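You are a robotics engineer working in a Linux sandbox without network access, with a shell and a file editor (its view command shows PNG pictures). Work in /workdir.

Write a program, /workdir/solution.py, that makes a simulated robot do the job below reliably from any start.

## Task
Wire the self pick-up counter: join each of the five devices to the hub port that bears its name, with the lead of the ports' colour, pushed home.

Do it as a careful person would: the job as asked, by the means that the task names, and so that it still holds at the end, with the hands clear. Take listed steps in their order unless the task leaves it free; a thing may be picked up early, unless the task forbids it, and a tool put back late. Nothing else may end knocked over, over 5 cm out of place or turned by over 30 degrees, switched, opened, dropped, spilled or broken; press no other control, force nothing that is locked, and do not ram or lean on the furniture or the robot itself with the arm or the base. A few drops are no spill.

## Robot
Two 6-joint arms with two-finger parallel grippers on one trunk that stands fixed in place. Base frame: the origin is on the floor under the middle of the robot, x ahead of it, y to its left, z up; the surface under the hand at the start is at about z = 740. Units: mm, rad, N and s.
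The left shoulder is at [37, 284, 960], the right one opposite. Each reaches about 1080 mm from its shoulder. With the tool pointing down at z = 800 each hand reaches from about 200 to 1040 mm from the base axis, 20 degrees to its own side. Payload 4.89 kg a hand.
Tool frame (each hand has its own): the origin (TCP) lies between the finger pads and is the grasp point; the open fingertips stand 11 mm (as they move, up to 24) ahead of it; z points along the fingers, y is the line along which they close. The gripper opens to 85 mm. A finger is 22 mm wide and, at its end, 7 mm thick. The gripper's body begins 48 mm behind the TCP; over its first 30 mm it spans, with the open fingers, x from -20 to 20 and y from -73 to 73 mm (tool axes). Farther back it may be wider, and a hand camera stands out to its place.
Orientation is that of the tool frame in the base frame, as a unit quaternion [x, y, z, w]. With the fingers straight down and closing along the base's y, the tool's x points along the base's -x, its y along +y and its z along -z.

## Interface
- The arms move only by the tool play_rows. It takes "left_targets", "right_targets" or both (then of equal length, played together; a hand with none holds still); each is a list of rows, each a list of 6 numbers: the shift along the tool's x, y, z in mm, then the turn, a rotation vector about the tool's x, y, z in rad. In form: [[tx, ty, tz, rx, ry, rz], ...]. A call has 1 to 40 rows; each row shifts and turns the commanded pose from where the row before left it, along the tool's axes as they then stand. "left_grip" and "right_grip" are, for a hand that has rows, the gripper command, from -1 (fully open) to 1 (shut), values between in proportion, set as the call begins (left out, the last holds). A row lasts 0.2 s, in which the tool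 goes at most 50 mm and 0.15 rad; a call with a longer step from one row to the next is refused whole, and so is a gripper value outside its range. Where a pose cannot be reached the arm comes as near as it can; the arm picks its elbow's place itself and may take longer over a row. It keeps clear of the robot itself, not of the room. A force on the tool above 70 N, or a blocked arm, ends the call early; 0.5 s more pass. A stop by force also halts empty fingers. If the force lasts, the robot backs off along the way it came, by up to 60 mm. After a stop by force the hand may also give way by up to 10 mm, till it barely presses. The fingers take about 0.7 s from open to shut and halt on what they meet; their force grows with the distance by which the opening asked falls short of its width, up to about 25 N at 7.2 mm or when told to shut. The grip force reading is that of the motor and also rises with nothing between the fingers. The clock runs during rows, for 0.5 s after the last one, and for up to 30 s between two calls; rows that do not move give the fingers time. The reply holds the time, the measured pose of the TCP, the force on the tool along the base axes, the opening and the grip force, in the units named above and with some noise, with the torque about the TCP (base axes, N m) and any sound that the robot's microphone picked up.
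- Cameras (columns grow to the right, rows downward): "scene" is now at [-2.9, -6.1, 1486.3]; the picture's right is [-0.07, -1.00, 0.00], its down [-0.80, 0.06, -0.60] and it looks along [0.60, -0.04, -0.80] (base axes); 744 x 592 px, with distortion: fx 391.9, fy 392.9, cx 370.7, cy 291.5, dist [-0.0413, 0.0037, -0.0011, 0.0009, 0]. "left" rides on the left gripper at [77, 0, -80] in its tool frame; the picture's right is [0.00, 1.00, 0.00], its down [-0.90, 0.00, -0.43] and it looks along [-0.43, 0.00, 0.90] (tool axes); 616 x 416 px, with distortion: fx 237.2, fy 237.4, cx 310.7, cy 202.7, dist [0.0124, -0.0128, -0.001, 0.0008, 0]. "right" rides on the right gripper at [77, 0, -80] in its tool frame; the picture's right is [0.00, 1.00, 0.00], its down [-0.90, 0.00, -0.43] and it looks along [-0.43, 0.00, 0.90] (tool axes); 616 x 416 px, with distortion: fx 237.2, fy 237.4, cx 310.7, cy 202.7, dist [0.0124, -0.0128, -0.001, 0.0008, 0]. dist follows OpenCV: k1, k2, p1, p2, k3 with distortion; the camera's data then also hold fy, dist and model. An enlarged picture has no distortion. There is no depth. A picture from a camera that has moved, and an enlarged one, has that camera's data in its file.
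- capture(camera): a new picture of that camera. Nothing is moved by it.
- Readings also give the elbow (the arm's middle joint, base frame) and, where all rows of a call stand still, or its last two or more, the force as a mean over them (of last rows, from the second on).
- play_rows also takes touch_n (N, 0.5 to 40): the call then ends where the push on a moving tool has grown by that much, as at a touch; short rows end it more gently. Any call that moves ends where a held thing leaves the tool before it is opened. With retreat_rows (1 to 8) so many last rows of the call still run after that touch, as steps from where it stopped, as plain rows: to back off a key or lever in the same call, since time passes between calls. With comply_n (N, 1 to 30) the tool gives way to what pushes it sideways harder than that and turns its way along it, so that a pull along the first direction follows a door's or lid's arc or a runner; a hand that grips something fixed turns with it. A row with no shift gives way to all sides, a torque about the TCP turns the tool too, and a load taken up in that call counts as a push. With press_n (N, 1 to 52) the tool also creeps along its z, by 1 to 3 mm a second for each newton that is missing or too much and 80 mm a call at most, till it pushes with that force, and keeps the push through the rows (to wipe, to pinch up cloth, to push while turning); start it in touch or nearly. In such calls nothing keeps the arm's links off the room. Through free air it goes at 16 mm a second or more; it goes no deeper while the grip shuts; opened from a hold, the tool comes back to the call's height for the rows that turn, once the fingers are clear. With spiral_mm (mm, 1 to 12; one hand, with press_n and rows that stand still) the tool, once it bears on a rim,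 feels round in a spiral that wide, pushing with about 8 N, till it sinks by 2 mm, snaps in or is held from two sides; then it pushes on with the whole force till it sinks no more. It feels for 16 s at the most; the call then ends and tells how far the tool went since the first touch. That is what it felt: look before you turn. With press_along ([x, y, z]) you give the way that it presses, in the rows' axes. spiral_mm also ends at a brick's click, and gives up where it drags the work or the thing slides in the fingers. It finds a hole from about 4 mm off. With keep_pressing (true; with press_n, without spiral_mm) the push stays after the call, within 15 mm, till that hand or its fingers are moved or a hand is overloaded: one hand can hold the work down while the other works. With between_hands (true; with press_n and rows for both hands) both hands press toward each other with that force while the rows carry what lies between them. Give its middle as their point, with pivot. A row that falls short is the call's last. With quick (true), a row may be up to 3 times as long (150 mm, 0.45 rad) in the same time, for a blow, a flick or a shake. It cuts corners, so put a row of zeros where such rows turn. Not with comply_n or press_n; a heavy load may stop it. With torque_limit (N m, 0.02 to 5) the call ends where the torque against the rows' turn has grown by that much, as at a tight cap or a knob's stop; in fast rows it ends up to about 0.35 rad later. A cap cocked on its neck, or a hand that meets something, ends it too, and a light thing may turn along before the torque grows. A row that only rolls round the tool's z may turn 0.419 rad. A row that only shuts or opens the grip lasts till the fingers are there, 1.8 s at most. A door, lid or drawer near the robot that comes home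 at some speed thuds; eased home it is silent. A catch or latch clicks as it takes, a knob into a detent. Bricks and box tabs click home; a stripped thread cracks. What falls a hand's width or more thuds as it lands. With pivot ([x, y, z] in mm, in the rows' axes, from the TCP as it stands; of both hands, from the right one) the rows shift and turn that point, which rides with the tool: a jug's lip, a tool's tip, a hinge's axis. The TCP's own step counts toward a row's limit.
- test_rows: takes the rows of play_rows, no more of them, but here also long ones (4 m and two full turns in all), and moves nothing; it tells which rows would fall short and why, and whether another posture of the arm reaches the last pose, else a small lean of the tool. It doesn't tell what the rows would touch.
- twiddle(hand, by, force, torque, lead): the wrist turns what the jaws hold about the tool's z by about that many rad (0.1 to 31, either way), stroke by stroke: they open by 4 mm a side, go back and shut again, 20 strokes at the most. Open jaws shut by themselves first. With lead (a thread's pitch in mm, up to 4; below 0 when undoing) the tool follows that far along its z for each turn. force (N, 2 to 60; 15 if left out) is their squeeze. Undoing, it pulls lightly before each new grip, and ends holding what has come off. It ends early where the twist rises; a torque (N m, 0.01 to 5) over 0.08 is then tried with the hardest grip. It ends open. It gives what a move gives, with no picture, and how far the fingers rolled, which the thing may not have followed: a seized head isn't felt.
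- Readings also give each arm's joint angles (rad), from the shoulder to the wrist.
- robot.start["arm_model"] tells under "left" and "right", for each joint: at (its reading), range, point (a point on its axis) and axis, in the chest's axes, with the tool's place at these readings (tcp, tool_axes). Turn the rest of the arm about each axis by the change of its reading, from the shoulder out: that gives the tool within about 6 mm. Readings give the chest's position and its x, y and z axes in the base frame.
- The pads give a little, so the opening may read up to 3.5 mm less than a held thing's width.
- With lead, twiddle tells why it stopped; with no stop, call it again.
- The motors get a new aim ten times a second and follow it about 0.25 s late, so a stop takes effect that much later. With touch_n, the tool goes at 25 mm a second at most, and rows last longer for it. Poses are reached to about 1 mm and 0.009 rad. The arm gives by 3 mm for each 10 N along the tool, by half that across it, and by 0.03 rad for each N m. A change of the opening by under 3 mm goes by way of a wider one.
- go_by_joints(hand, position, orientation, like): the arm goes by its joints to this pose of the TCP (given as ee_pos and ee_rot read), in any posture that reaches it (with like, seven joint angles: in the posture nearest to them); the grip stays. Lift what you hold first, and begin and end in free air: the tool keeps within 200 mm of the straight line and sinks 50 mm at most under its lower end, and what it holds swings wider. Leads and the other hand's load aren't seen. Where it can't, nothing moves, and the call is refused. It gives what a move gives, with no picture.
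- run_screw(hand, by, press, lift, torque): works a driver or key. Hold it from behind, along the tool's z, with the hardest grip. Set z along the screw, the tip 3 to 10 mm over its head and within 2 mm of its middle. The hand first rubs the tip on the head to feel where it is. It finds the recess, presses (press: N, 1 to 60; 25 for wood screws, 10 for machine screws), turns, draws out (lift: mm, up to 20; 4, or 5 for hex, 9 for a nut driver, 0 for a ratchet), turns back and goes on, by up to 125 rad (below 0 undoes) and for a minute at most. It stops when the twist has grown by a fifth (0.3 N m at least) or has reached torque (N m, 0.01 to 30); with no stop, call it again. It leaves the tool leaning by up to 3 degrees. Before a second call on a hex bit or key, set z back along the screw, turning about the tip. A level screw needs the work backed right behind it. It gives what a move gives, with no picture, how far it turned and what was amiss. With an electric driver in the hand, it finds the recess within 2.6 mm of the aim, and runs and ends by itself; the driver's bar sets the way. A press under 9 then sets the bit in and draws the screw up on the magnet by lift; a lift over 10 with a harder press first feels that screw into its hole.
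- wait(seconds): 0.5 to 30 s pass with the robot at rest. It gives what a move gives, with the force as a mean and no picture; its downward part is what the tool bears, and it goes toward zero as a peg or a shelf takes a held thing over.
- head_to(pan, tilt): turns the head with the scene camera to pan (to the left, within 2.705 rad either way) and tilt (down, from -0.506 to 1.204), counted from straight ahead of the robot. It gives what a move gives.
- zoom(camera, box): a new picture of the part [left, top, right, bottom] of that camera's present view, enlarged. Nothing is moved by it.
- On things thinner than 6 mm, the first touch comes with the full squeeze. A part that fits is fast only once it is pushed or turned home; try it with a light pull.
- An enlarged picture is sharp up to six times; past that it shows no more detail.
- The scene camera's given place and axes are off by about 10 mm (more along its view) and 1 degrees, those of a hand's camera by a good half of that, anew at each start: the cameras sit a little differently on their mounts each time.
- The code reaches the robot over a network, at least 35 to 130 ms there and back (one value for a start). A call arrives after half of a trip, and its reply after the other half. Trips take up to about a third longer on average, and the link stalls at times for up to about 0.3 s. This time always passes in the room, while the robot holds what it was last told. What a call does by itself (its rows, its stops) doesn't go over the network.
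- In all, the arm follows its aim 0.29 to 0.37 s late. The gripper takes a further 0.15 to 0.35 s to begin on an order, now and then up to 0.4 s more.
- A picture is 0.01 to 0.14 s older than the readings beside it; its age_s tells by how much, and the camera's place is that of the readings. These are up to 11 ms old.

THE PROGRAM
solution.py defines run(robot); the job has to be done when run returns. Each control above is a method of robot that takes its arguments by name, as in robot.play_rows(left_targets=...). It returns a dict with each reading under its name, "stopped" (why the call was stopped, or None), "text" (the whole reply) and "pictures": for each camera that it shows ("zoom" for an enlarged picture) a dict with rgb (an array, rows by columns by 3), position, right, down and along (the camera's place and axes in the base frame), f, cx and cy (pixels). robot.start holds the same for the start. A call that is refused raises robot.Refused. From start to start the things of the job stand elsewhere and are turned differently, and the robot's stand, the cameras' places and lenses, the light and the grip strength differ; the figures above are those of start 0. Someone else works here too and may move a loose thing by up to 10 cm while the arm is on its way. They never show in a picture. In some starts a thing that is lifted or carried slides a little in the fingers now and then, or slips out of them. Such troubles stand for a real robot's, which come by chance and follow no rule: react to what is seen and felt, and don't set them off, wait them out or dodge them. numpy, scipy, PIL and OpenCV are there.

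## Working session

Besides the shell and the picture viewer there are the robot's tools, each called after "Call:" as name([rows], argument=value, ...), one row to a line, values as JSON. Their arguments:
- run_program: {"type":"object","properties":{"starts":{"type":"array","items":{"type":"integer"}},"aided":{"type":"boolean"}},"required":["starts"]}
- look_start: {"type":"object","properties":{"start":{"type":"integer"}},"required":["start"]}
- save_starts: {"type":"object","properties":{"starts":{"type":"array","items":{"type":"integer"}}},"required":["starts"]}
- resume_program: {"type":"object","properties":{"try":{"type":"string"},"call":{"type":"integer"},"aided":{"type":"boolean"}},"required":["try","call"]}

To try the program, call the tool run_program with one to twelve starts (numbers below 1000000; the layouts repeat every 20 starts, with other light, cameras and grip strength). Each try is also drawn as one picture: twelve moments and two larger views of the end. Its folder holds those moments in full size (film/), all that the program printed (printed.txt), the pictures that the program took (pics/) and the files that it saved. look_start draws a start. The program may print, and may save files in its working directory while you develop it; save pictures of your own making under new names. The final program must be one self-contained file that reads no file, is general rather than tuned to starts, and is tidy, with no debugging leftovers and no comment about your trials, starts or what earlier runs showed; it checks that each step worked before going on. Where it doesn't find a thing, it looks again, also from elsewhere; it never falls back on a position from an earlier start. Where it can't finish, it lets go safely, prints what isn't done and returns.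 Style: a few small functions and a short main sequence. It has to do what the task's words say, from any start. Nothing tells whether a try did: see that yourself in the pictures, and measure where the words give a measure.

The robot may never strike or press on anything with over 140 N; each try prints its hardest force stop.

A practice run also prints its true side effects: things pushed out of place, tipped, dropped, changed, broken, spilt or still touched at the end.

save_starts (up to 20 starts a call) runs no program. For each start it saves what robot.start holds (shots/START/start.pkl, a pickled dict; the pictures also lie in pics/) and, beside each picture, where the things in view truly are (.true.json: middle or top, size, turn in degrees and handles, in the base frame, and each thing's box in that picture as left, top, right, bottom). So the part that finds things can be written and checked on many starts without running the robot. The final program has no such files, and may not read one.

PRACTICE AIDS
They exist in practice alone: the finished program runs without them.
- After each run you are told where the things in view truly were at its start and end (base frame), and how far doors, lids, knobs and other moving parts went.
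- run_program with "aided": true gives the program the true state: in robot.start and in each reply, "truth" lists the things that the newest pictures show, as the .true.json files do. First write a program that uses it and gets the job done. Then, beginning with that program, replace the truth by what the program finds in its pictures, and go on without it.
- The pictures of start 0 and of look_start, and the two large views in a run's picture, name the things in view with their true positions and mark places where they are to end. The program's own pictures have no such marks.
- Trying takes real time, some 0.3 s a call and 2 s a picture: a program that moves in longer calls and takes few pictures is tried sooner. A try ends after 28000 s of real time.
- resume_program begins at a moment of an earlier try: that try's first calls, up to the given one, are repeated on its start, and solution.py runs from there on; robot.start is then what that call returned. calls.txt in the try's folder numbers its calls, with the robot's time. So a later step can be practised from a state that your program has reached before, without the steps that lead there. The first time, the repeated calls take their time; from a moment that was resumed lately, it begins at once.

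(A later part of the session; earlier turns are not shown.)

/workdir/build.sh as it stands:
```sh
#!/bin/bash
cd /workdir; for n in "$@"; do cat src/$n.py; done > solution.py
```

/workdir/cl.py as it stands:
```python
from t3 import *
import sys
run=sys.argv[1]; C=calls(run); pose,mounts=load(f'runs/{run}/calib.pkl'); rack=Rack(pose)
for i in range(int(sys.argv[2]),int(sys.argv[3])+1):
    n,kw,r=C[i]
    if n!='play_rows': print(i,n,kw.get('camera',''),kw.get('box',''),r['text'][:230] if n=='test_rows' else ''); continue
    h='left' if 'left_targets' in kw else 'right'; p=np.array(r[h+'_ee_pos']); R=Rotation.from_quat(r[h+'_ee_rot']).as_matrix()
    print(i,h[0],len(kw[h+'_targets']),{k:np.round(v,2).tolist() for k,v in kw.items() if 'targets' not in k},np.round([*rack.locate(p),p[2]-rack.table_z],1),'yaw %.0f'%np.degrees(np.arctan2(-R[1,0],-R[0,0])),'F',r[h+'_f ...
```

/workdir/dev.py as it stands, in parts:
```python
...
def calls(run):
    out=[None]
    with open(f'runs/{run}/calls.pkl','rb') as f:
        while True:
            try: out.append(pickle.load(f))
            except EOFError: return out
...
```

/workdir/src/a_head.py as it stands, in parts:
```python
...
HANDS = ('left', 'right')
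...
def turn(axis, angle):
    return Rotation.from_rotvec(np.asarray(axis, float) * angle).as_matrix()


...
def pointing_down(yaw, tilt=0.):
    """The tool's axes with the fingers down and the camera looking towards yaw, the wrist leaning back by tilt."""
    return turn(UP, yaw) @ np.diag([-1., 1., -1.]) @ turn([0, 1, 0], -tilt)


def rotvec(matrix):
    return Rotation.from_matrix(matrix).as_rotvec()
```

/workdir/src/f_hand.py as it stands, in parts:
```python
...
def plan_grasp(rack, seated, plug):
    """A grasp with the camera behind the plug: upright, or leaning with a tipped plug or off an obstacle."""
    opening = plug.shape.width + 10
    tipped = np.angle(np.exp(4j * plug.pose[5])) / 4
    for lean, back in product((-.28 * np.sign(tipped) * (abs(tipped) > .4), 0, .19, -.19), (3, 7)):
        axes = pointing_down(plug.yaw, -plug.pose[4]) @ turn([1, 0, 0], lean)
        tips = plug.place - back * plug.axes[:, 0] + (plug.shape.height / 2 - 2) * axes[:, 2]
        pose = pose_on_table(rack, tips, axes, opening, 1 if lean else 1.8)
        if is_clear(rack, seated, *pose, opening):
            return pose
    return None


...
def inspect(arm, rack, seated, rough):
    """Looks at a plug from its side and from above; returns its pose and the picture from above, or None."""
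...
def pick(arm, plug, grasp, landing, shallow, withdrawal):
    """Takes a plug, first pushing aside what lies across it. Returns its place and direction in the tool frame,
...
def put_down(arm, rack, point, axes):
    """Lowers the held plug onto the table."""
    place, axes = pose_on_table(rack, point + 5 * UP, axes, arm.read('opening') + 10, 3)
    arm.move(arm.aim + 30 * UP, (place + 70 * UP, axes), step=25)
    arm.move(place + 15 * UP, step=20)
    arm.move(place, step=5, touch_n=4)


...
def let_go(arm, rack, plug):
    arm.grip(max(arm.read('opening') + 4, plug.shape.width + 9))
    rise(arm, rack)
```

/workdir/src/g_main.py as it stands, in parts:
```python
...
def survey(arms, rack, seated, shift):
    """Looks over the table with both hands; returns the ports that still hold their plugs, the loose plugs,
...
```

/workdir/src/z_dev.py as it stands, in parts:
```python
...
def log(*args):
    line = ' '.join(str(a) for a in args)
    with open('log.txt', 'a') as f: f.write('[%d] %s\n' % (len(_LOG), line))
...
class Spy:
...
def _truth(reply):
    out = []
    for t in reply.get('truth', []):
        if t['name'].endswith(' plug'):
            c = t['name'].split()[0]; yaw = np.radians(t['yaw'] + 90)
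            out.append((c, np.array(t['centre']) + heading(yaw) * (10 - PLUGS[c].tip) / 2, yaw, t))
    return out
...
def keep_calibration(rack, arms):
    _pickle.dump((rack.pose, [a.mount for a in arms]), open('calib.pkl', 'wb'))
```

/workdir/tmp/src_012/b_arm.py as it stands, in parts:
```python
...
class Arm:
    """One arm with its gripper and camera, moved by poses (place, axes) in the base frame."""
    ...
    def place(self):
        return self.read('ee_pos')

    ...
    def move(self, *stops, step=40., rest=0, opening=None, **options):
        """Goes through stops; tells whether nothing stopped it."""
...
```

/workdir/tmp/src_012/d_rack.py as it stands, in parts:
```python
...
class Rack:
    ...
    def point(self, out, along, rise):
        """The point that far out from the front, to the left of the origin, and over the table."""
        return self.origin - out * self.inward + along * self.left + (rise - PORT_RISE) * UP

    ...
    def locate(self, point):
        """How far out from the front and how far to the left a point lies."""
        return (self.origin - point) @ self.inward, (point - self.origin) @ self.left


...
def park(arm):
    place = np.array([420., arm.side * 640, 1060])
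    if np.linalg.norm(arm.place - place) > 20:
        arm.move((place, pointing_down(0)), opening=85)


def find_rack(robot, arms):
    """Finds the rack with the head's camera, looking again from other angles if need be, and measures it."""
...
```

View /workdir/tmp/a.png

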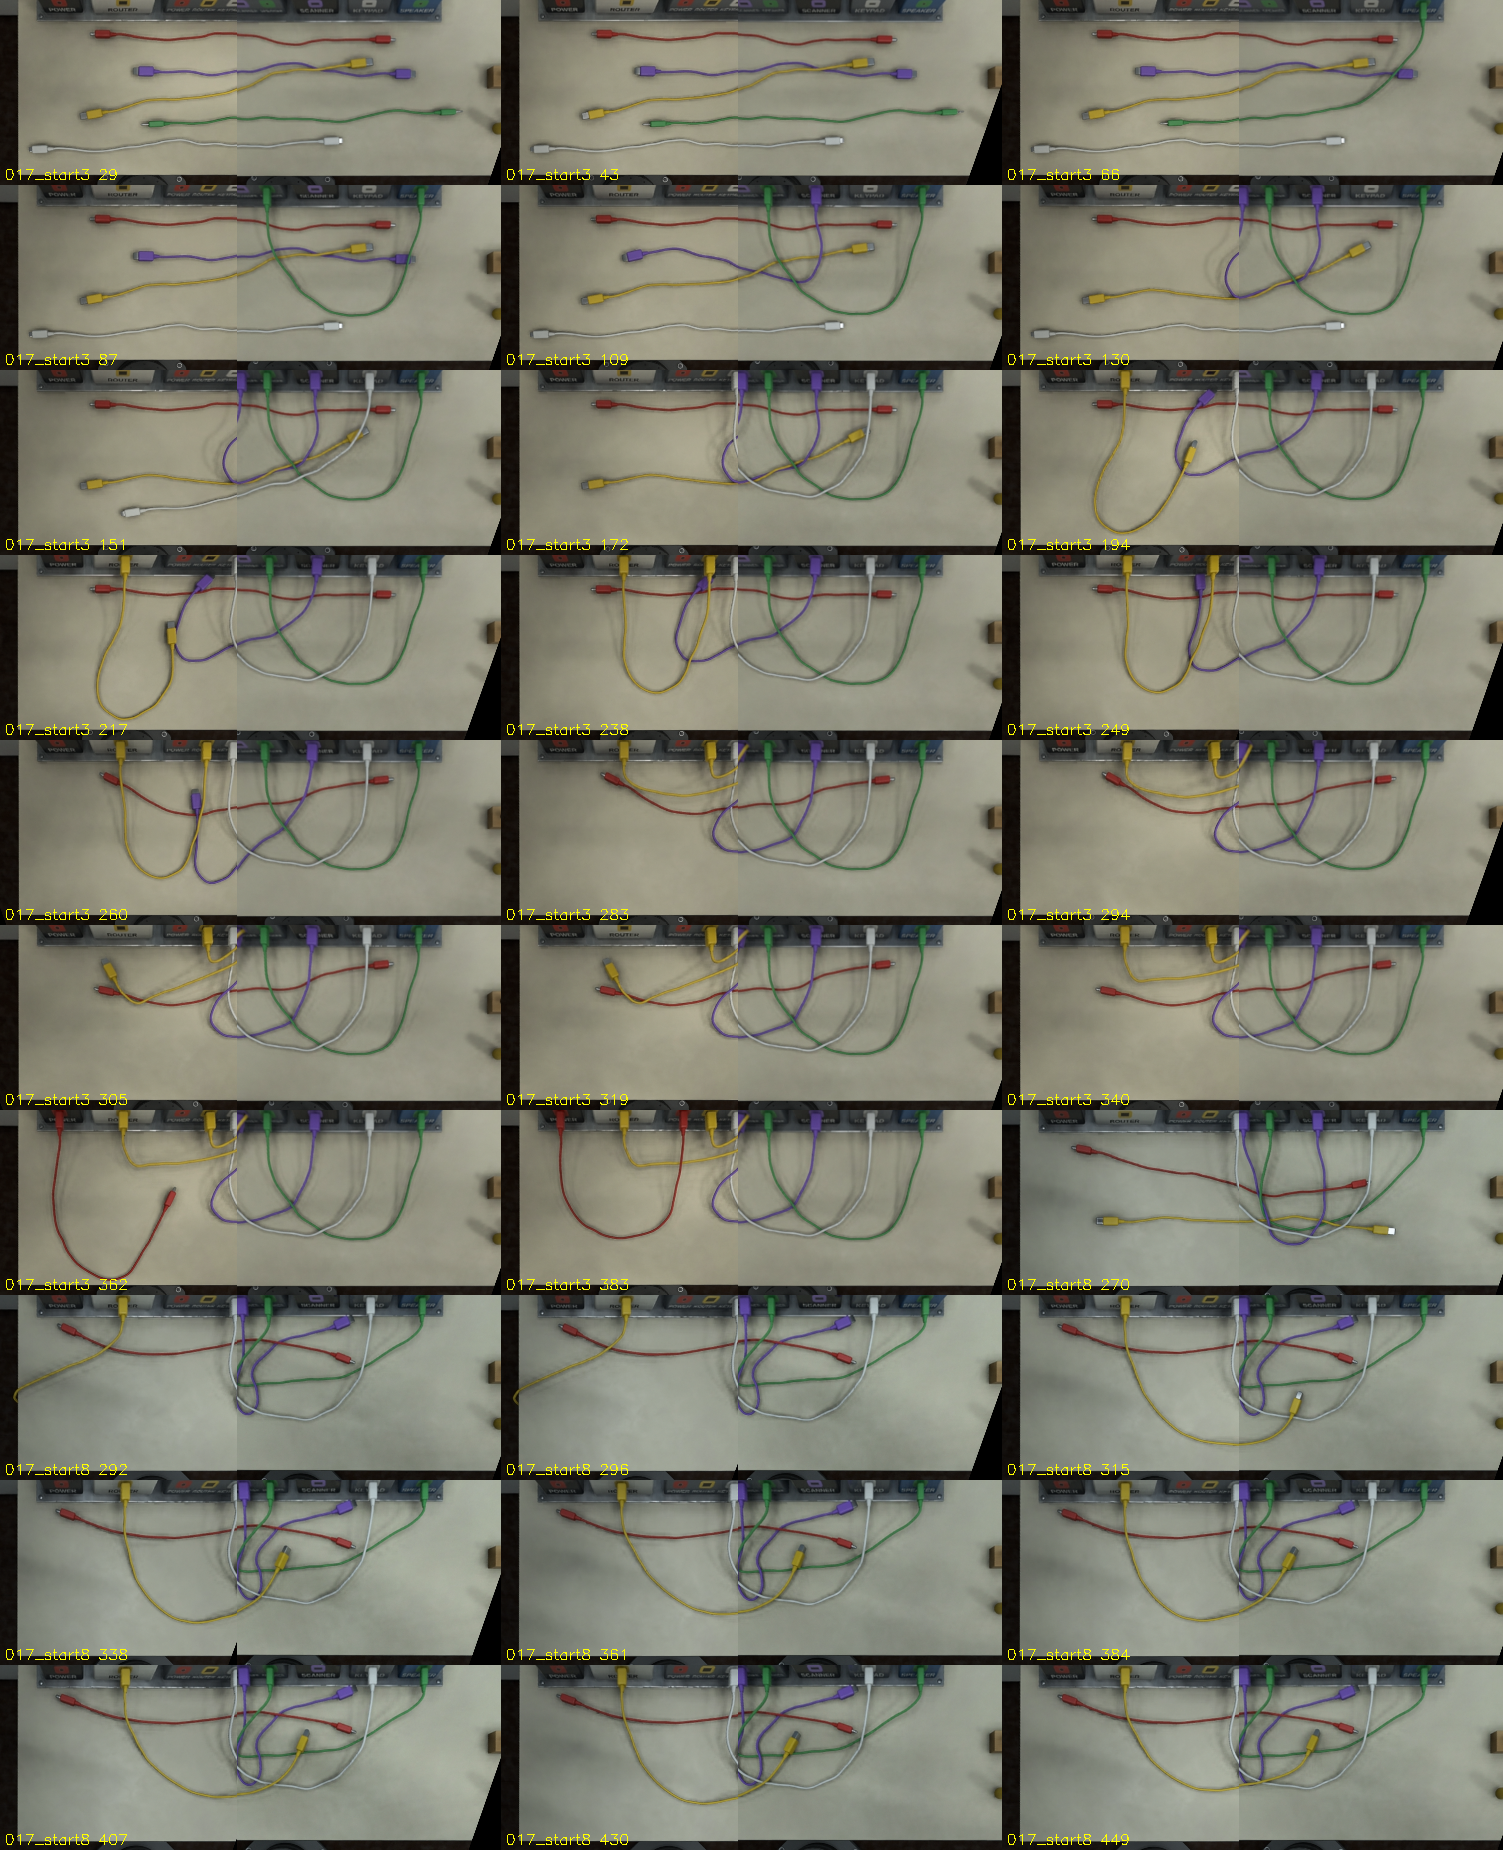

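```bash
cd /workdir && python cl.py 017_start3 35 40 | cut -c1-200; python cl.py 017_start0 35 39 | cut -c1-200; cat > src/x_roll.py <<'E'

def peek(robot, rack, label, colour='yellow'):
    r = robot.capture(camera='scene')
    T = [t for t in _truth(r) if t[0] == colour and t[3]['foot_top_z'][0] < 750]
    log('   peek', label, [(np.round(rack.locate(t[1])).tolist(), t[3]['yaw'] + 90, t[3]['tilt'], t[3]['foot_top_z']) for t in T])


def run(robot):
    robot = Spy(robot)
    arms = [Arm(robot, name) for name in HANDS]
    rack = find_rack(robot, arms)
    keep_calibration(rack, arms)
    seated, plugs, _ = survey(arms, rack, set(), 0)
    arm = arms[0]; park(arms[1])
    rough = max((p for p in plugs if p.colour == 'yellow' and p.doubt < .3), key=lambda p: p.place[1])
    plug, picture = inspect(arm, rack, set(), rough)
    grasp = plan_grasp(rack, set(), plug)
    hold = pick(arm, plug, grasp, 0, 0, 0)
    P = lambda o, s, h, yaw: (rack.point(o, s, h), pointing_down(rack.yaw + np.radians(yaw)))
    def path(name, *stops):
        for stop in stops:
            arm.move(P(*stop), step=20)
            peek(robot, rack, '%s %s' % (name, stop))
    # the draw-out as it is
    path('draw', (190, 570, 160, 90), (190, 480, 270, 90), (100, 330, 260, 45), (50, 185, 177, 0), (50, 185, 60, 0))
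    # hang, lay to the right, turn low
    arm.move(P(150, 185, 250, 0), P(150, -90, 560, 90), step=20)
    path('hangR', (150, -90, 470, 90), (150, 10, 370, 90), (150, 150, 200, 90), (150, 230, 90, 90), (100, 215, 80, 45), (50, 185, 60, 0))
    # draw from there, come back low
    path('low', (170, 300, 90, 90), (170, 530, 120, 90), (100, 400, 110, 45), (60, 260, 90, 10), (50, 185, 60, 0))
    # hang, lay to the left, to the hub
    arm.move(P(150, 185, 250, 0), P(130, 245, 560, -90), step=20)
    path('hangL', (130, 245, 470, -90), (150, 170, 370, -90), (170, 80, 200, -90), (130, 40, 90, -50), (50, 44, 60, 0))
    # hang, lay outward then in: a U with the free plug pointing at the rack
    arm.move(P(150, 100, 250, 0), P(130, 130, 560, 90), step=20)
    path('hangU', (130, 130, 470, 90), (200, 200, 370, 90), (200, 260, 220, 70), (110, 220, 110, 20), (50, 185, 60, 0))
    put_down(arm, rack, rack.point(100, 185, 0), pointing_down(rack.yaw))
    let_go(arm, rack, plug)
E
sed -i 's/for lean, back in product((-.28 \* np.sign(tipped) \* (abs(tipped) > .4), 0, .19, -.19), (3, 7)):/for lean, back in product((0, .19, -.19), (3, 7)):/; /tipped = np.angle/d; s/upright, or leaning with a tipped plug or off an obstacle/upright, or leaning a little off an obstacle/' src/f_hand.py; ./build.sh a_head b_arm c_colour d_rack e_plug f_hand g_main z_dev x_roll; python -c "import solution"
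```

```text
35 zoom right [206, 27, 411, 165] 
36 r 2 {'right_grip': 0.36} [ 110.5 -314.7  122.2] yaw -92 F [-0.6, -0.4, 0.6] o 27.1   
37 r 4 {} [ 103.1 -315.    44.7] yaw -91 F [0.3, -0.3, -0.2] o 27.1   
38 r 1 {'right_grip': 0.27} [ 103.3 -315.    44.6] yaw -91 F [0.3, -0.4, 0.1] o 31.1   
39 r 5 {} [ 104.9 -315.4  123.5] yaw -91 F [-0.3, 1.5, -0.2] o 31.1   
40 r 15 {'right_grip': -1.0} [ 146.3 -178.9  311.2] yaw -0 F [0.6, -0.2, -0.3] o 85.4   
35 zoom right [204, 23, 409, 161] 
36 r 2 {'right_grip': 0.51} [  59.4 -389.   125.4] yaw -80 F [-0.8, 0.0, 0.1] o 21.3   
37 r 4 {} [  66.4 -387.6   46.8] yaw -80 F [-0.2, -0.1, 0.3] o 21.3   
38 r 1 {'right_grip': 0.4} [  66.3 -387.7   46.5] yaw -80 F [-0.1, 0.9, 0.6] o 25.4   
39 r 4 {} [  65.7 -389.6  123.6] yaw -80 F [-0.1, -1.0, -0.2] o 25.4   
```

Call:
run_program(starts=[6], aided=true)

```text
start 6: the program ran to its end; ended at 166 s after 99 calls; force stops 0; side effects: none; picture: runs/018_start6/film.png
truly, at the start (base frame, mm): red lead middle [599.0, 47.0, 743.0]; red plug middle [576.0, 296.0, 746.0], turned 3.0 degrees; red plug middle [592.0, -203.0, 746.0], turned 172.0 degrees; purple lead middle [633.0, -129.0, 742.0]; purple plug middle [638.0, 103.0, 745.0], turned -1.0 degrees; purple plug middle [629.0, -360.0, 745.0], turned 179.0 degrees; yellow lead middle [559.0, -35.0, 743.0]; yellow plug middle [514.0, 203.0, 746.0], turned 17.0 degrees; yellow plug middle [581.0, -277.0, 746.0], turned -178.0 degrees; green lead middle [445.0, -99.0, 742.0]; green plug middle [475.0, 163.0, 745.0], turned -7.0 degrees; green plug middle [415.0, -361.0, 745.0], turned 173.0 degrees; white lead middle [433.0, 10.0, 742.0]; white plug middle [449.0, 270.0, 745.0], turned -3.0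 degrees; white plug middle [419.0, -250.0, 745.0], turned 177.0 degrees; battery middle [561.0, -517.0, 767.0], turned -90.0 degrees
truly, at the end (base frame, mm): red lead middle [599.0, 48.0, 743.0]; red plug middle [576.0, 297.0, 746.0], turned 4.0 degrees; red plug middle [592.0, -203.0, 746.0], turned 172.0 degrees; purple lead middle [633.0, -129.0, 742.0]; purple plug middle [638.0, 103.0, 745.0], turned -1.0 degrees; purple plug middle [629.0, -360.0, 745.0], turned 179.0 degrees; yellow lead middle [453.0, 122.0, 747.0]; yellow plug middle [583.0, 163.0, 752.0], turned -99.0 degrees; yellow plug middle [554.0, -15.0, 746.0], turned -116.0 degrees; green lead middle [445.0, -100.0, 742.0]; green plug middle [474.0, 162.0, 745.0], turned -7.0 degrees; green plug middle [415.0, -362.0, 745.0], turned 173.0 degrees; white lead middle [433.0, 10.0, 742.0]; white plug middle [448.0, 270.0, 745.0], turned -3.0 degrees; white plug middle [419.0, -250.0, 745.0], turned 177.0 degrees; tag barrel middle [471.0, -621.0, 772.0], turned -90.0 degrees
```

```bash
cd /workdir; cat runs/018_start6/log.txt | cut -c1-200 | tail -n +2
```

```text
[34]   fit [161.7 227.1] z5.4 ypr [107.  -1.   4.] doubt 0.03/0.006 | err [ 0.6  0.3 -0.9] yaw 0 tilt 90 [740.0, 753.0]
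[37]   down 0 0  [-0.2 -0.3  0.7] [ 0. -0. -0.]
[39]   grip 15.5 15.5
[41]    peek draw (190, 570, 160, 90) [([144.0, 123.0], -81.0, 90, [740.0, 753.0])]
[43]    peek draw (190, 480, 270, 90) [([144.0, 124.0], -81.0, 90, [740.0, 753.0])]
[45]    peek draw (100, 330, 260, 45) [([145.0, 123.0], -82.0, 90, [740.0, 754.0])]
[47]    peek draw (50, 185, 177, 0) [([150.0, 117.0], 23.0, 91, [740.0, 755.0])]
[49]    peek draw (50, 185, 60, 0) [([148.0, 117.0], 27.0, 91, [740.0, 756.0])]
[50]        SHORT n: row 32 (row 32: joint 3 at its end (1 is at the shoulder); short by 18.0 mm and 0.07 rad)
[52]    peek hangR (150, -90, 470, 90) [([176.0, -209.0], -87.0, 0, [740.0, 791.0])]
[54]    peek hangR (150, 10, 370, 90) [([175.0, -227.0], -86.0, 43, [737.0, 783.0])]
[56]    peek hangR (150, 150, 200, 90) [([176.0, -218.0], -86.0, 21, [738.0, 791.0])]
[58]    peek hangR (150, 230, 90, 90) [([174.0, -224.0], -66.0, 90, [740.0, 753.0])]
[60]    peek hangR (100, 215, 80, 45) [([174.0, -224.0], -68.0, 90, [740.0, 753.0])]
[62]    peek hangR (50, 185, 60, 0) [([175.0, -216.0], -78.0, 90, [740.0, 753.0])]
[64]    peek low (170, 300, 90, 90) [([176.0, -168.0], -89.0, 90, [740.0, 753.0])]
[66]    peek low (170, 530, 120, 90) [([171.0, 70.0], -88.0, 90, [740.0, 753.0])]
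[68]    peek low (100, 400, 110, 45) [([169.0, 55.0], 269.0, 90, [740.0, 753.0])]
[70]    peek low (60, 260, 90, 10) [([168.0, 52.0], -88.0, 90, [740.0, 753.0])]
[72]    peek low (50, 185, 60, 0) [([168.0, 51.0], -84.0, 90, [740.0, 753.0])]
[75]    peek hangL (130, 245, 470, -90) [([140.0, 356.0], 94.0, 15, [739.0, 791.0])]
[77]    peek hangL (150, 170, 370, -90) [([141.0, 372.0], 94.0, 60, [737.0, 774.0])]
[79]    peek hangL (170, 80, 200, -90) [([156.0, 415.0], 67.0, 42, [657.0, 708.0])]
[81]    peek hangL (130, 40, 90, -50) [([174.0, 406.0], 83.0, 4, [591.0, 643.0])]
[83]    peek hangL (50, 44, 60, 0) [([170.0, 411.0], 114.0, 8, [626.0, 678.0])]
[86]    peek hangU (130, 130, 470, 90) [([117.0, 25.0], -83.0, 21, [738.0, 790.0])]
[88]    peek hangU (200, 200, 370, 90) [([124.0, 7.0], 235.0, 88, [740.0, 756.0])]
[90]    peek hangU (200, 260, 220, 70) [([127.0, 6.0], -3.0, 90, [740.0, 755.0])]
[92]    peek hangU (110, 220, 110, 20) [([123.0, 11.0], -27.0, 90, [740.0, 753.0])]
[94]    peek hangU (50, 185, 60, 0) [([123.0, 11.0], -27.0, 90, [740.0, 753.0])]
```

```bash
cd /workdir && cat > t15.py <<'E'
from t3 import *
import sys
rowsout=[]
for run in ['017_start0','017_start3','017_start7']:
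  C=calls(run); st={}
  for i in range(1,len(C)):
    n,kw,r=C[i]
    if n!='play_rows': continue
    h='left' if 'left_targets' in kw else 'right'; p=np.array(r[h+'_ee_pos']); R=Rotation.from_quat(r[h+'_ee_rot']).as_matrix()
    if h not in st or r['stopped'] or 'out of reach' in r['text'] or 'press_n' in kw: st[h]=(p,R,[]); continue
    a,A,hist=st[h]
    for row in kw[h+'_targets']:
        d=A@row[:3]; a=a+d; A=A@turn(row[3:],1)
    e=p-a; hist.append((i,e,d,np.linalg.norm(row[3:]),rotvec(R@A.T))); st[h]=(a,A,hist)
    if run=='017_start3' and 28<i<66: print(i,h[0],len(kw[h+'_targets']),'err',e.round(1),'last',d.round(1),round(np.linalg.norm(row[3:]),2),rotvec(R@A.T).round(3))
E
python t15.py
```

```text
30 l 14 err [-2.7 -0.8  0.8] last [ 3.  37.8  0.7] 0.0 [ 0.002  0.001 -0.001]
32 r 16 err [0.2 0.4 0.6] last [0. 0. 0.] 0.0 [0.001 0.002 0.001]
34 r 5 err [ 0.8 -0.8  0.2] last [0. 0. 0.] 0.0 [-0.002  0.002 -0.002]
36 r 2 err [-3.1  0.8  2. ] last [  0.5  36.5 -14.7] 0.01 [-0.005  0.006 -0.006]
37 r 4 err [ 0.4  0.8 -0.9] last [  1.   -0.1 -18.7] 0.0 [-0.001  0.004 -0.   ]
38 r 1 err [ 0.2  0.8 -1. ] last [0. 0. 0.] 0.0 [-0.001  0.002 -0.   ]
39 r 5 err [-1.1  0.5 -2.5] last [-0.1 -0.  16.1] 0.0 [-0.001  0.002 -0.   ]
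40 r 15 err [-0.8  2.  -0.3] last [0. 0. 0.] 0.0 [-0.001  0.001 -0.003]
42 l 14 err [-2.8 -1.1 -3. ] last [0. 0. 0.] 0.0 [ 0.006  0.002 -0.003]
44 l 13 err [-5.6  4.  -1. ] last [ 3.1 37.4  0.8] 0.0 [-0.     0.006  0.001]
46 r 16 err [-1.1  0.1  0.7] last [0. 0. 0.] 0.0 [0.001 0.006 0.   ]
48 r 5 err [ 0.1  1.  -0.7] last [0. 0. 0.] 0.0 [0.001 0.005 0.002]
50 r 2 err [-0.8  2.5  0.7] last [  0.1  36.8 -13.9] 0.03 [-0.001 -0.002 -0.002]
51 r 4 err [-0.6 -0.2 -1.2] last [  0.1  -0.1 -18.3] 0.0 [ 0.001  0.001 -0.003]
52 r 5 err [-2.1 -0.2 -0.1] last [-0.   0.1 -4.3] 0.0 [ 0.001 -0.002 -0.003]
53 r 1 err [-2.1 -0.1 -0.2] last [0. 0. 0.] 0.0 [ 0.001 -0.002 -0.003]
54 r 4 err [-1.2  1.1 -0.5] last [0.  0.  5.5] 0.0 [ 0.001 -0.002 -0.003]
55 r 17 err [ 0.  -0.8 -0.6] last [ 7.1  4.  -1.3] 0.11 [ 0.004  0.003 -0.003]
56 r 5 err [-2.7 -0.4 -0.9] last [  0.5   0.1 -12.1] 0.0 [-0.004 -0.    -0.006]
57 r 5 err [-1.2  0.  -1.4] last [0. 0. 0.] 0.0 [-0.004 -0.    -0.006]
59 r 2 err [ 0.5 -1.1 -0.4] last [-1. -0.  0.] 0.0 [ 0.    -0.01   0.008]
61 r 1 err [ 1.1 -0.3 -0.1] last [0. 0. 0.] 0.0 [0. 0. 0.]
62 r 4 err [ 0.5 -0.9  0.7] last [ 0.   0.  16.8] 0.0 [0. 0. 0.]
63 r 8 err [ 0.5 -1.2 -1.8] last [0. 0. 0.] 0.0 [0.004 0.002 0.001]
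65 l 15 err [-4.5  6.4 -4.6] last [0. 0. 0.] 0.0 [0.004 0.002 0.004]
```

View /workdir/runs/018_start6/film.png

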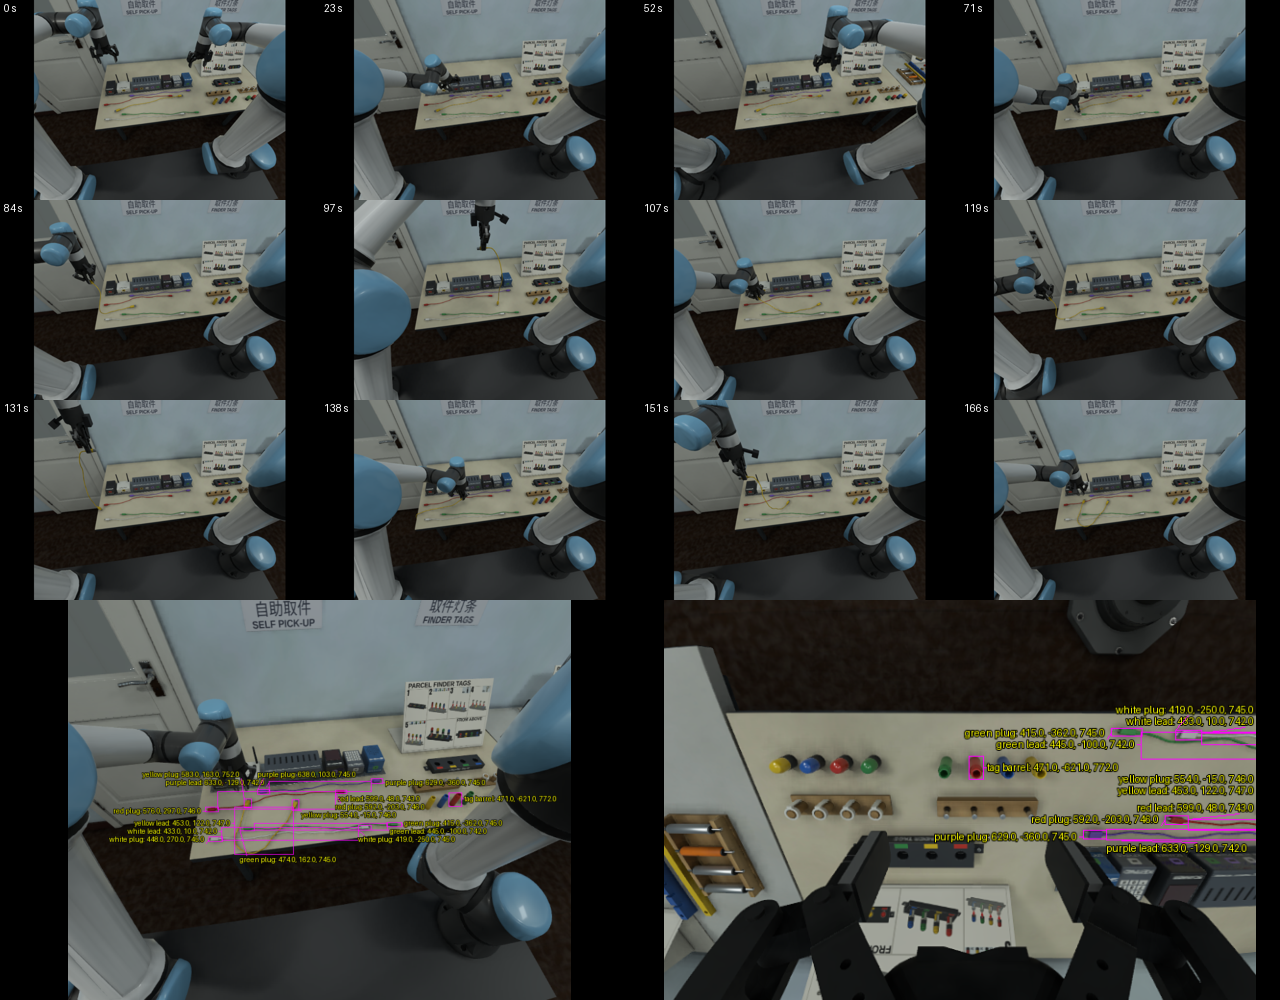

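```bash
cd /workdir && cat b.sh build.sh && wc -l src/* && cat src/a_head.py src/b_arm.py
```

```text
#!/bin/bash
/workdir/build.sh a_head b_arm c_colour d_rack e_plug f_hand g_main z_dev; cd /workdir; python -c "import solution"
#!/bin/bash
cd /workdir; for n in "$@"; do cat src/$n.py; done > solution.py
   59 src/a_head.py
  122 src/b_arm.py
   36 src/c_colour.py
  140 src/d_rack.py
  129 src/e_plug.py
  244 src/f_hand.py
  158 src/g_main.py
   79 src/x_aided.py
   43 src/x_exp.py
   38 src/x_roll.py
    8 src/x_survey.py
   47 src/z_dev.py
 1103 total
"""Wires the pick-up counter: each lead joins a device to the hub port of the same colour."""
from collections import namedtuple
from functools import lru_cache
from itertools import product

import cv2
import numpy as np
from numpy.lib.stride_tricks import sliding_window_view
from scipy.optimize import least_squares
from scipy.spatial.transform import Rotation
from scipy.special import expit

UP = np.array([0., 0., 1.])
HANDS = ('left', 'right')
STILL = [0.] * 6
TABLE_Z = 740.
FINGER_REACH = 23.7
MOST_TRIES, MOST_HANGS, MOST_ROUNDS = 6, 3, 60

# The rack: each port's colour and its place along the front, to the left of the hub's middle.
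PORTS = [('red', 290.), ('yellow', 185.), ('red', 88.), ('yellow', 44.), ('white', 0.),
         ('purple', -44.), ('green', -88.), ('purple', -167.), ('white', -256.), ('green', -341.)]
HUB, LEFT_LEADS = range(2, 7), ('red', 'yellow')
PORT_RISE = 35.
PORT_PLATE = (23.1, 19.1)
RACK_SPAN, RACK_HEIGHT = (-378., 328.), 80.
# The part of the table where leads can lie: how far out from the front, and from where to where along it.
MAT = (310., -468., 400.)

# A plug is a boot, a block and a metal tip in a line.
Shape = namedtuple('Shape', 'width height tip')
PLUGS = {'red': Shape(12., 12., 10.), 'yellow': Shape(15., 13., 13.), 'white': Shape(14., 10., 6.),
         'purple': Shape(17., 10., 9.), 'green': Shape(11., 11., 14.)}
BLOCK, BOOT, ROUNDING, WHITE_TOP = 28., 10., 2.8, 5.
YAWS = np.radians(np.arange(-180, 180, 10))


def mate(index):
    """The other port of the same colour."""
    return next(other for other, (colour, _) in enumerate(PORTS) if colour == PORTS[index][0] and other != index)


def turn(axis, angle):
    return Rotation.from_rotvec(np.asarray(axis, float) * angle).as_matrix()


def heading(yaw):
    return np.array([np.cos(yaw), np.sin(yaw), 0.])


def pointing_down(yaw, tilt=0.):
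    """The tool's axes with the fingers down and the camera looking towards yaw, the wrist leaning back by tilt."""
    return turn(UP, yaw) @ np.diag([-1., 1., -1.]) @ turn([0, 1, 0], -tilt)


def rotvec(matrix):
    return Rotation.from_matrix(matrix).as_rotvec()


# ---------------------------------------------------------------- arms and cameras

class Picture:
    """An undistorted picture and its camera, which rides on a carrier (place, axes) at a mount."""

    def __init__(self, data, carrier, mount):
        self.rgb = np.asarray(data['rgb'], np.float32)
        self.f, self.centre = data['f'], np.array([data['cx'], data['cy']])
        self.carrier = carrier
        self.set_mount(mount)

    def set_mount(self, mount):
        place, axes = self.carrier
        self.place, self.axes = place + axes @ mount[:3], axes @ turn(mount[3:], 1)

    def project(self, points):
        local = (np.asarray(points) - self.place) @ self.axes
        return local[..., :2] / np.maximum(local[..., 2:], 1) * self.f + self.centre

    def shows(self, points):
        pixels = self.project(points)
        return ((pixels >= 0) & (pixels <= np.array(self.rgb.shape[1::-1]) - 1)).all(axis=-1)

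    def sample(self, points, image=None):
        pixels = self.project(points).astype(np.float32)
        return cv2.remap(self.rgb if image is None else image, pixels[..., 0], pixels[..., 1], cv2.INTER_LINEAR)


def given_mount(data, place, axes):
    """The camera's pose as its picture gives it, as a shift and a turn in a carrier's axes."""
    camera_axes = np.column_stack([data['right'], data['down'], data['along']])
    return np.r_[(data['position'] - place) @ axes, rotvec(axes.T @ camera_axes)]


def plane_grid(middle, across, down, width, height, step):
    """The points of a rectangle in space, laid out like a picture's pixels."""
    columns, rows = (np.arange(-round(size / 2 / step), round(size / 2 / step) + 1) * step for size in (width, height))
    return middle + columns[None, :, None] * across + rows[:, None, None] * down


class Arm:
    """One arm with its gripper and camera, moved by poses (place, axes) in the base frame."""

    def __init__(self, robot, name):
        self.robot, self.name = robot, name
        self.side = 1 if name == 'left' else -1
        self.reply, self.lens = robot.start, robot.start['pictures'][name]
        self.aim, self.aim_axes = self.place, self.axes
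        self.mount = self.given_mount = given_mount(self.lens, self.place, self.axes)

    def read(self, what):
        return np.array(self.reply[f'{self.name}_{what}'], float)

    def heard(self, sound):
        return sound in str(self.reply.get('heard', ''))

    @property
    def place(self):
        return self.read('ee_pos')

    @property
    def axes(self):
        return Rotation.from_quat(self.read('ee_rot')).as_matrix()

    def rows_through(self, stops, step, angle):
        """The rows from the commanded pose through stops, each a place or a pose, and the pose they end at."""
        rows, place, axes = [], self.aim, self.aim_axes
        for stop in stops:
            goal, goal_axes = stop if isinstance(stop, tuple) else (stop, axes)
            shift, swing = (goal - place) @ axes, rotvec(axes.T @ goal_axes)
            count = int(max(1, np.ceil(np.linalg.norm(shift) / step), np.ceil(np.linalg.norm(swing) / angle)))
            rows += [(np.r_[shift @ turn(swing, i / count), swing] / count).tolist() for i in range(count)]
            place, axes = goal, goal_axes
        return rows, place, axes

    def reaches(self, *stops):
        rows = self.rows_through(stops, 200., .8)[0]
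        return 'fall short' not in self.robot.test_rows(**{f'{self.name}_targets': rows})['text']

    def move(self, *stops, step=40., rest=0, opening=None, **options):
        """Goes through stops; tells whether nothing stopped it."""
        rows, self.aim, self.aim_axes = self.rows_through(stops, step, .12)
        rows += [STILL] * rest
        if opening is not None:
            options[f'{self.name}_grip'] = float(np.clip(1 - opening / 42.5, -1, 1))
        for first in range(0, len(rows), 40):
            self.reply = self.robot.play_rows(**{f'{self.name}_targets': rows[first:first + 40]}, **options)
            if self.reply['stopped'] or 'out of reach' in self.reply['text'] or 'press_n' in options:
                self.aim, self.aim_axes = self.place, self.axes
                return False
        self.track()
        return True

    def track(self):
        """The joints move in small steps, so the commanded pose is kept as a mean of the readings in free air."""
        if np.linalg.norm(self.read('force')) < 3:
            gain = .35 if np.linalg.norm(self.place - self.aim) < 3 else 1
            self.aim = self.aim + gain * (self.place - self.aim)
            self.aim_axes = self.aim_axes @ turn(rotvec(self.aim_axes.T @ self.axes), gain)

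    def grip(self, opening):
        self.move(rest=1, opening=opening)

    def look(self, box):
        data = self.robot.zoom(camera=self.name, box=list(box))['pictures']['zoom']
        return Picture(data, (self.place, self.axes), self.mount)

    def look_at(self, point):
        """A picture enlarged three times around a point."""
        size = np.array(self.lens['rgb'].shape[1::-1])
        corner = Picture(self.lens, (self.place, self.axes), self.mount).project(point) - size / 6
        corner = np.clip(corner, 0, size - size // 3).astype(int)
        return self.look(np.r_[corner, corner + size // 3].tolist())

    def viewpoint(self, target, azimuth, elevation, distance, roll=0.):
        """The tool's pose at which the camera looks at target."""
        along = np.cos(elevation) * heading(azimuth) - np.sin(elevation) * UP
        right = heading(azimuth + np.pi / 2)
        axes = np.column_stack([right, np.cross(along, right), along]) @ turn(UP, roll) @ turn(self.mount[3:], -1)
        return target - distance * along - axes @ self.mount[:3], axes
```

```bash
cd /workdir && cat src/c_colour.py src/d_rack.py
```

```text
# ---------------------------------------------------------------- colours

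# Each colour against the table top, as log(red / green) and log(blue / green).
TINTS = {'red': (.89, .05), 'yellow': (.11, -.92), 'purple': (.23, .77), 'green': (-.59, -.35)}


def table_colour(picture, middle, size=300):
    points = plane_grid(np.r_[middle[:2], TABLE_Z], heading(0), heading(np.pi / 2), .6 * size, size, 4)
    shown = picture.shows(points)
    return np.median(picture.sample(points)[shown] if shown.any() else picture.rgb.reshape(-1, 3), axis=0)


def likeness(rgb, table, colour):
    """How much each pixel has of a colour: about 1 for the pure colour, 0 for any other."""
    ratio = np.log((rgb + 4) / (table + 4))
    red, blue = ratio[..., 0] - ratio[..., 1], ratio[..., 2] - ratio[..., 1]
    a, b = np.array(TINTS[colour]) / np.dot(TINTS[colour], TINTS[colour])
    return np.clip(red * a + blue * b - 1.2 * np.abs(red * b - blue * a), 0, 1).astype(np.float32)


def lead_maps(rgb, table):
    """For each lead, how far each pixel belongs to it. White is a little bluer than the table, and not dark."""
    maps = {colour: likeness(rgb, table, colour) for colour in TINTS}
    ratio = np.log((rgb + 4) / (table + 4))
    white = np.minimum.reduce([(ratio[..., 2] - ratio[..., 0] - .02) / .1, (ratio.mean(axis=-1) + .55) / .25,
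                               (.22 - np.maximum.reduce([maps[c] for c in ('red', 'yellow', 'green')])) / .1,
                               (.3 - maps['purple']) / .1])
    lit = np.clip((ratio.max(axis=-1) + 1.4) / .3, 0, 1)
    maps = {colour: np.clip((match - .12) / .42, 0, 1) * lit for colour, match in maps.items()}
    return {**maps, 'white': np.clip(white, 0, 1).astype(np.float32)}


def own_and_other(maps, colour):
    return maps[colour], np.maximum.reduce([match for other, match in maps.items() if other != colour])


# ---------------------------------------------------------------- the rack

class Rack:
    """The row of devices; its origin is the hub's middle port."""

    def __init__(self, pose):
        self.pose = np.array(pose, float)
        self.origin, self.yaw = self.pose[:3], self.pose[3]
        self.inward, self.left = heading(self.yaw), heading(self.yaw + np.pi / 2)
        self.table_z = self.origin[2] - PORT_RISE

    def point(self, out, along, rise):
        """The point that far out from the front, to the left of the origin, and over the table."""
        return self.origin - out * self.inward + along * self.left + (rise - PORT_RISE) * UP

    def port(self, index):
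        return self.point(0, PORTS[index][1], PORT_RISE)

    def locate(self, point):
        """How far out from the front and how far to the left a point lies."""
        return (self.origin - point) @ self.inward, (point - self.origin) @ self.left


def spot_rack(picture):
    """Roughly finds the row of coloured ports in a wide picture, or returns None."""
    step, middle = 2., np.array([600., 0., TABLE_Z + PORT_RISE])
    table = table_colour(picture, middle - [130, 0, 0])
    best = (0, None)
    for yaw in np.radians(np.arange(-15, 15.1, 1.5)):
        points = plane_grid(middle, heading(yaw + np.pi / 2), heading(yaw), 1400, 700, step)
        rgb = picture.sample(points)
        maps = {colour: cv2.blur(likeness(rgb, table, colour), (9, 7)) for colour in TINTS}
        score = np.mean([np.roll(np.minimum(cv2.dilate(maps[colour], np.ones((3, 5))), .25), -round(along / step), 1)
                         for colour, along in PORTS if colour in TINTS], axis=0)
        score = cv2.blur(score, (3, 3)) / .25
        if score.max() > best[0]:
            best = (score.max(), np.r_[points[np.unravel_index(score.argmax(), score.shape)], yaw])
    return Rack(best[1]) if best[0] > .62 else None


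def port_by_colour(picture, rack, index):
    """The pixel at the middle of a port's plate, looked for widely by its colour."""
    points = plane_grid(rack.port(index), rack.left, UP, 76, 70, 1.)
    if PORTS[index][0] not in TINTS or picture.shows(points).mean() < .8:
        return None
    table = table_colour(picture, rack.point(100, PORTS[index][1], 0))
    match = np.minimum(likeness(picture.sample(points), table, PORTS[index][0]), .35) / .35
    inner, outer = cv2.blur(match, (23, 19)), cv2.blur(match, (33, 29))
    score = cv2.GaussianBlur(2 * inner - outer, (0, 0), 1.5)
    return picture.project(points[np.unravel_index(score.argmax(), score.shape)]) if score.max() > .35 else None


def port_by_edges(picture, rack, index):
    """The pixel at the middle of a port's plate, measured closely by its four edges."""
    step, (width, height) = .2, PORT_PLATE
    points = plane_grid(rack.port(index), rack.left, UP, width + 9, height + 9, step)
    if not picture.shows(points).all():
        return None
    patch = cv2.GaussianBlur(picture.sample(points), (0, 0), 1.5)
    offsets = []
    for image, size, other in ((patch, width, height), (patch.transpose(1, 0, 2), height, width)):
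        row, band = len(image) // 2, int((other / 2 - 5) / step)
        slope = np.linalg.norm(np.gradient(image[row - band:row + band + 1].mean(axis=0), axis=0), axis=1)
        places = (np.arange(len(slope)) - len(slope) // 2) * step
        shifts = np.arange(-3, 3.01, .05)
        low, high = (np.interp(shifts + sign * size / 2, places, slope) for sign in (-1, 1))
        fit = np.sqrt(low * high)
        if fit.max() < 1.2 or abs(shifts[fit.argmax()]) > 2.8:
            return None
        weight = np.maximum(fit - .7 * fit.max(), 0) * (np.abs(shifts - shifts[fit.argmax()]) < 1)
        offsets.append(shifts @ weight / weight.sum())
    return picture.project(rack.port(index) + offsets[0] * rack.left + offsets[1] * UP)


def adjust(arms, views, rack, finder, tolerance):
    """Fits the rack's pose and both cameras' mounts to the ports seen; also returns the misfits."""
    seen = [(arm, picture, index, finder(picture, rack, index))
            for arm, picture in views for index in range(len(PORTS))]
    seen = [sight for sight in seen if sight[3] is not None]

    def apply(values):
        for number, arm in enumerate(arms):
            arm.mount = values[4 + 6 * number:10 + 6 * number]
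        for arm, picture in views:
            picture.set_mount(arm.mount)
        return Rack(values[:4])

    def misfits(values):
        trial = apply(values)
        priors = [(arm.mount - arm.given_mount) / [30, 30, 30, .04, .04, .04] for arm in arms]
        priors.append([(trial.table_z - TABLE_Z) / 4])
        return np.concatenate([(picture.project(trial.port(index)) - pixel) / tolerance
                               for _, picture, index, pixel in seen] + priors)

    fit = least_squares(misfits, np.concatenate([rack.pose] + [arm.mount for arm in arms]),
                        loss='soft_l1' if tolerance > 1 else 'cauchy', x_scale='jac')
    errors = np.hypot(*fit.fun[:2 * len(seen)].reshape(-1, 2).T) * tolerance
    return apply(fit.x), [(arm, index, error) for (arm, _, index, _), error in zip(seen, errors)]


def measure_rack(arms, rack):
    """Looks at the ports from several sides with each hand, which also calibrates the hands' cameras."""
    views = []
    for arm in arms:
        for along, azimuth, elevation, roll in ((250, .0, .75, .0), (140, .45, .6, -.25), (20, -.4, .65, .3),
                                                (0, .3, .5, .35), (100, -.1, .85, -.4)):
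            target = rack.point(0, arm.side * along - 25, PORT_RISE - 12)
            arm.move(arm.viewpoint(target, rack.yaw + arm.side * azimuth, elevation, 215, arm.side * roll), rest=3)
            views.append((arm, arm.look((126, 10, 496, 260))))
        park(arm)
    for finder, tolerance in ((port_by_colour, 3), (port_by_colour, 3), (port_by_edges, 1), (port_by_edges, .5)):
        rack, misfits = adjust(arms, views, rack, finder, tolerance)
    good = min(sum(error < 1.5 for seer, _, error in misfits if seer is arm) for arm in arms)
    log('rack', rack.pose.round(4), [arm.mount.round(4) for arm in arms], 'good', good, len(misfits),
        np.percentile([m[2] for m in misfits], [50, 90, 100]).round(2))
    return rack if good >= 10 else None


def park(arm):
    place = np.array([420., arm.side * 640, 1060])
    if np.linalg.norm(arm.place - place) > 20:
        arm.move((place, pointing_down(0)), opening=85)


def find_rack(robot, arms):
    """Finds the rack with the head's camera, looking again from other angles if need be, and measures it."""
    for arm in arms:
        park(arm)
    for angles in (None, (0., .85), (.25, 1.), (-.25, 1.)):
        if angles:
            robot.head_to(pan=angles[0], tilt=angles[1])
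        data = robot.zoom(camera='scene', box=[110, 90, 634, 507])['pictures']['zoom']
        base = np.zeros(3), np.eye(3)
        rack = spot_rack(Picture(data, base, given_mount(data, *base)))
        rack = rack and measure_rack(arms, rack)
        if rack:
            return rack
    return None
```

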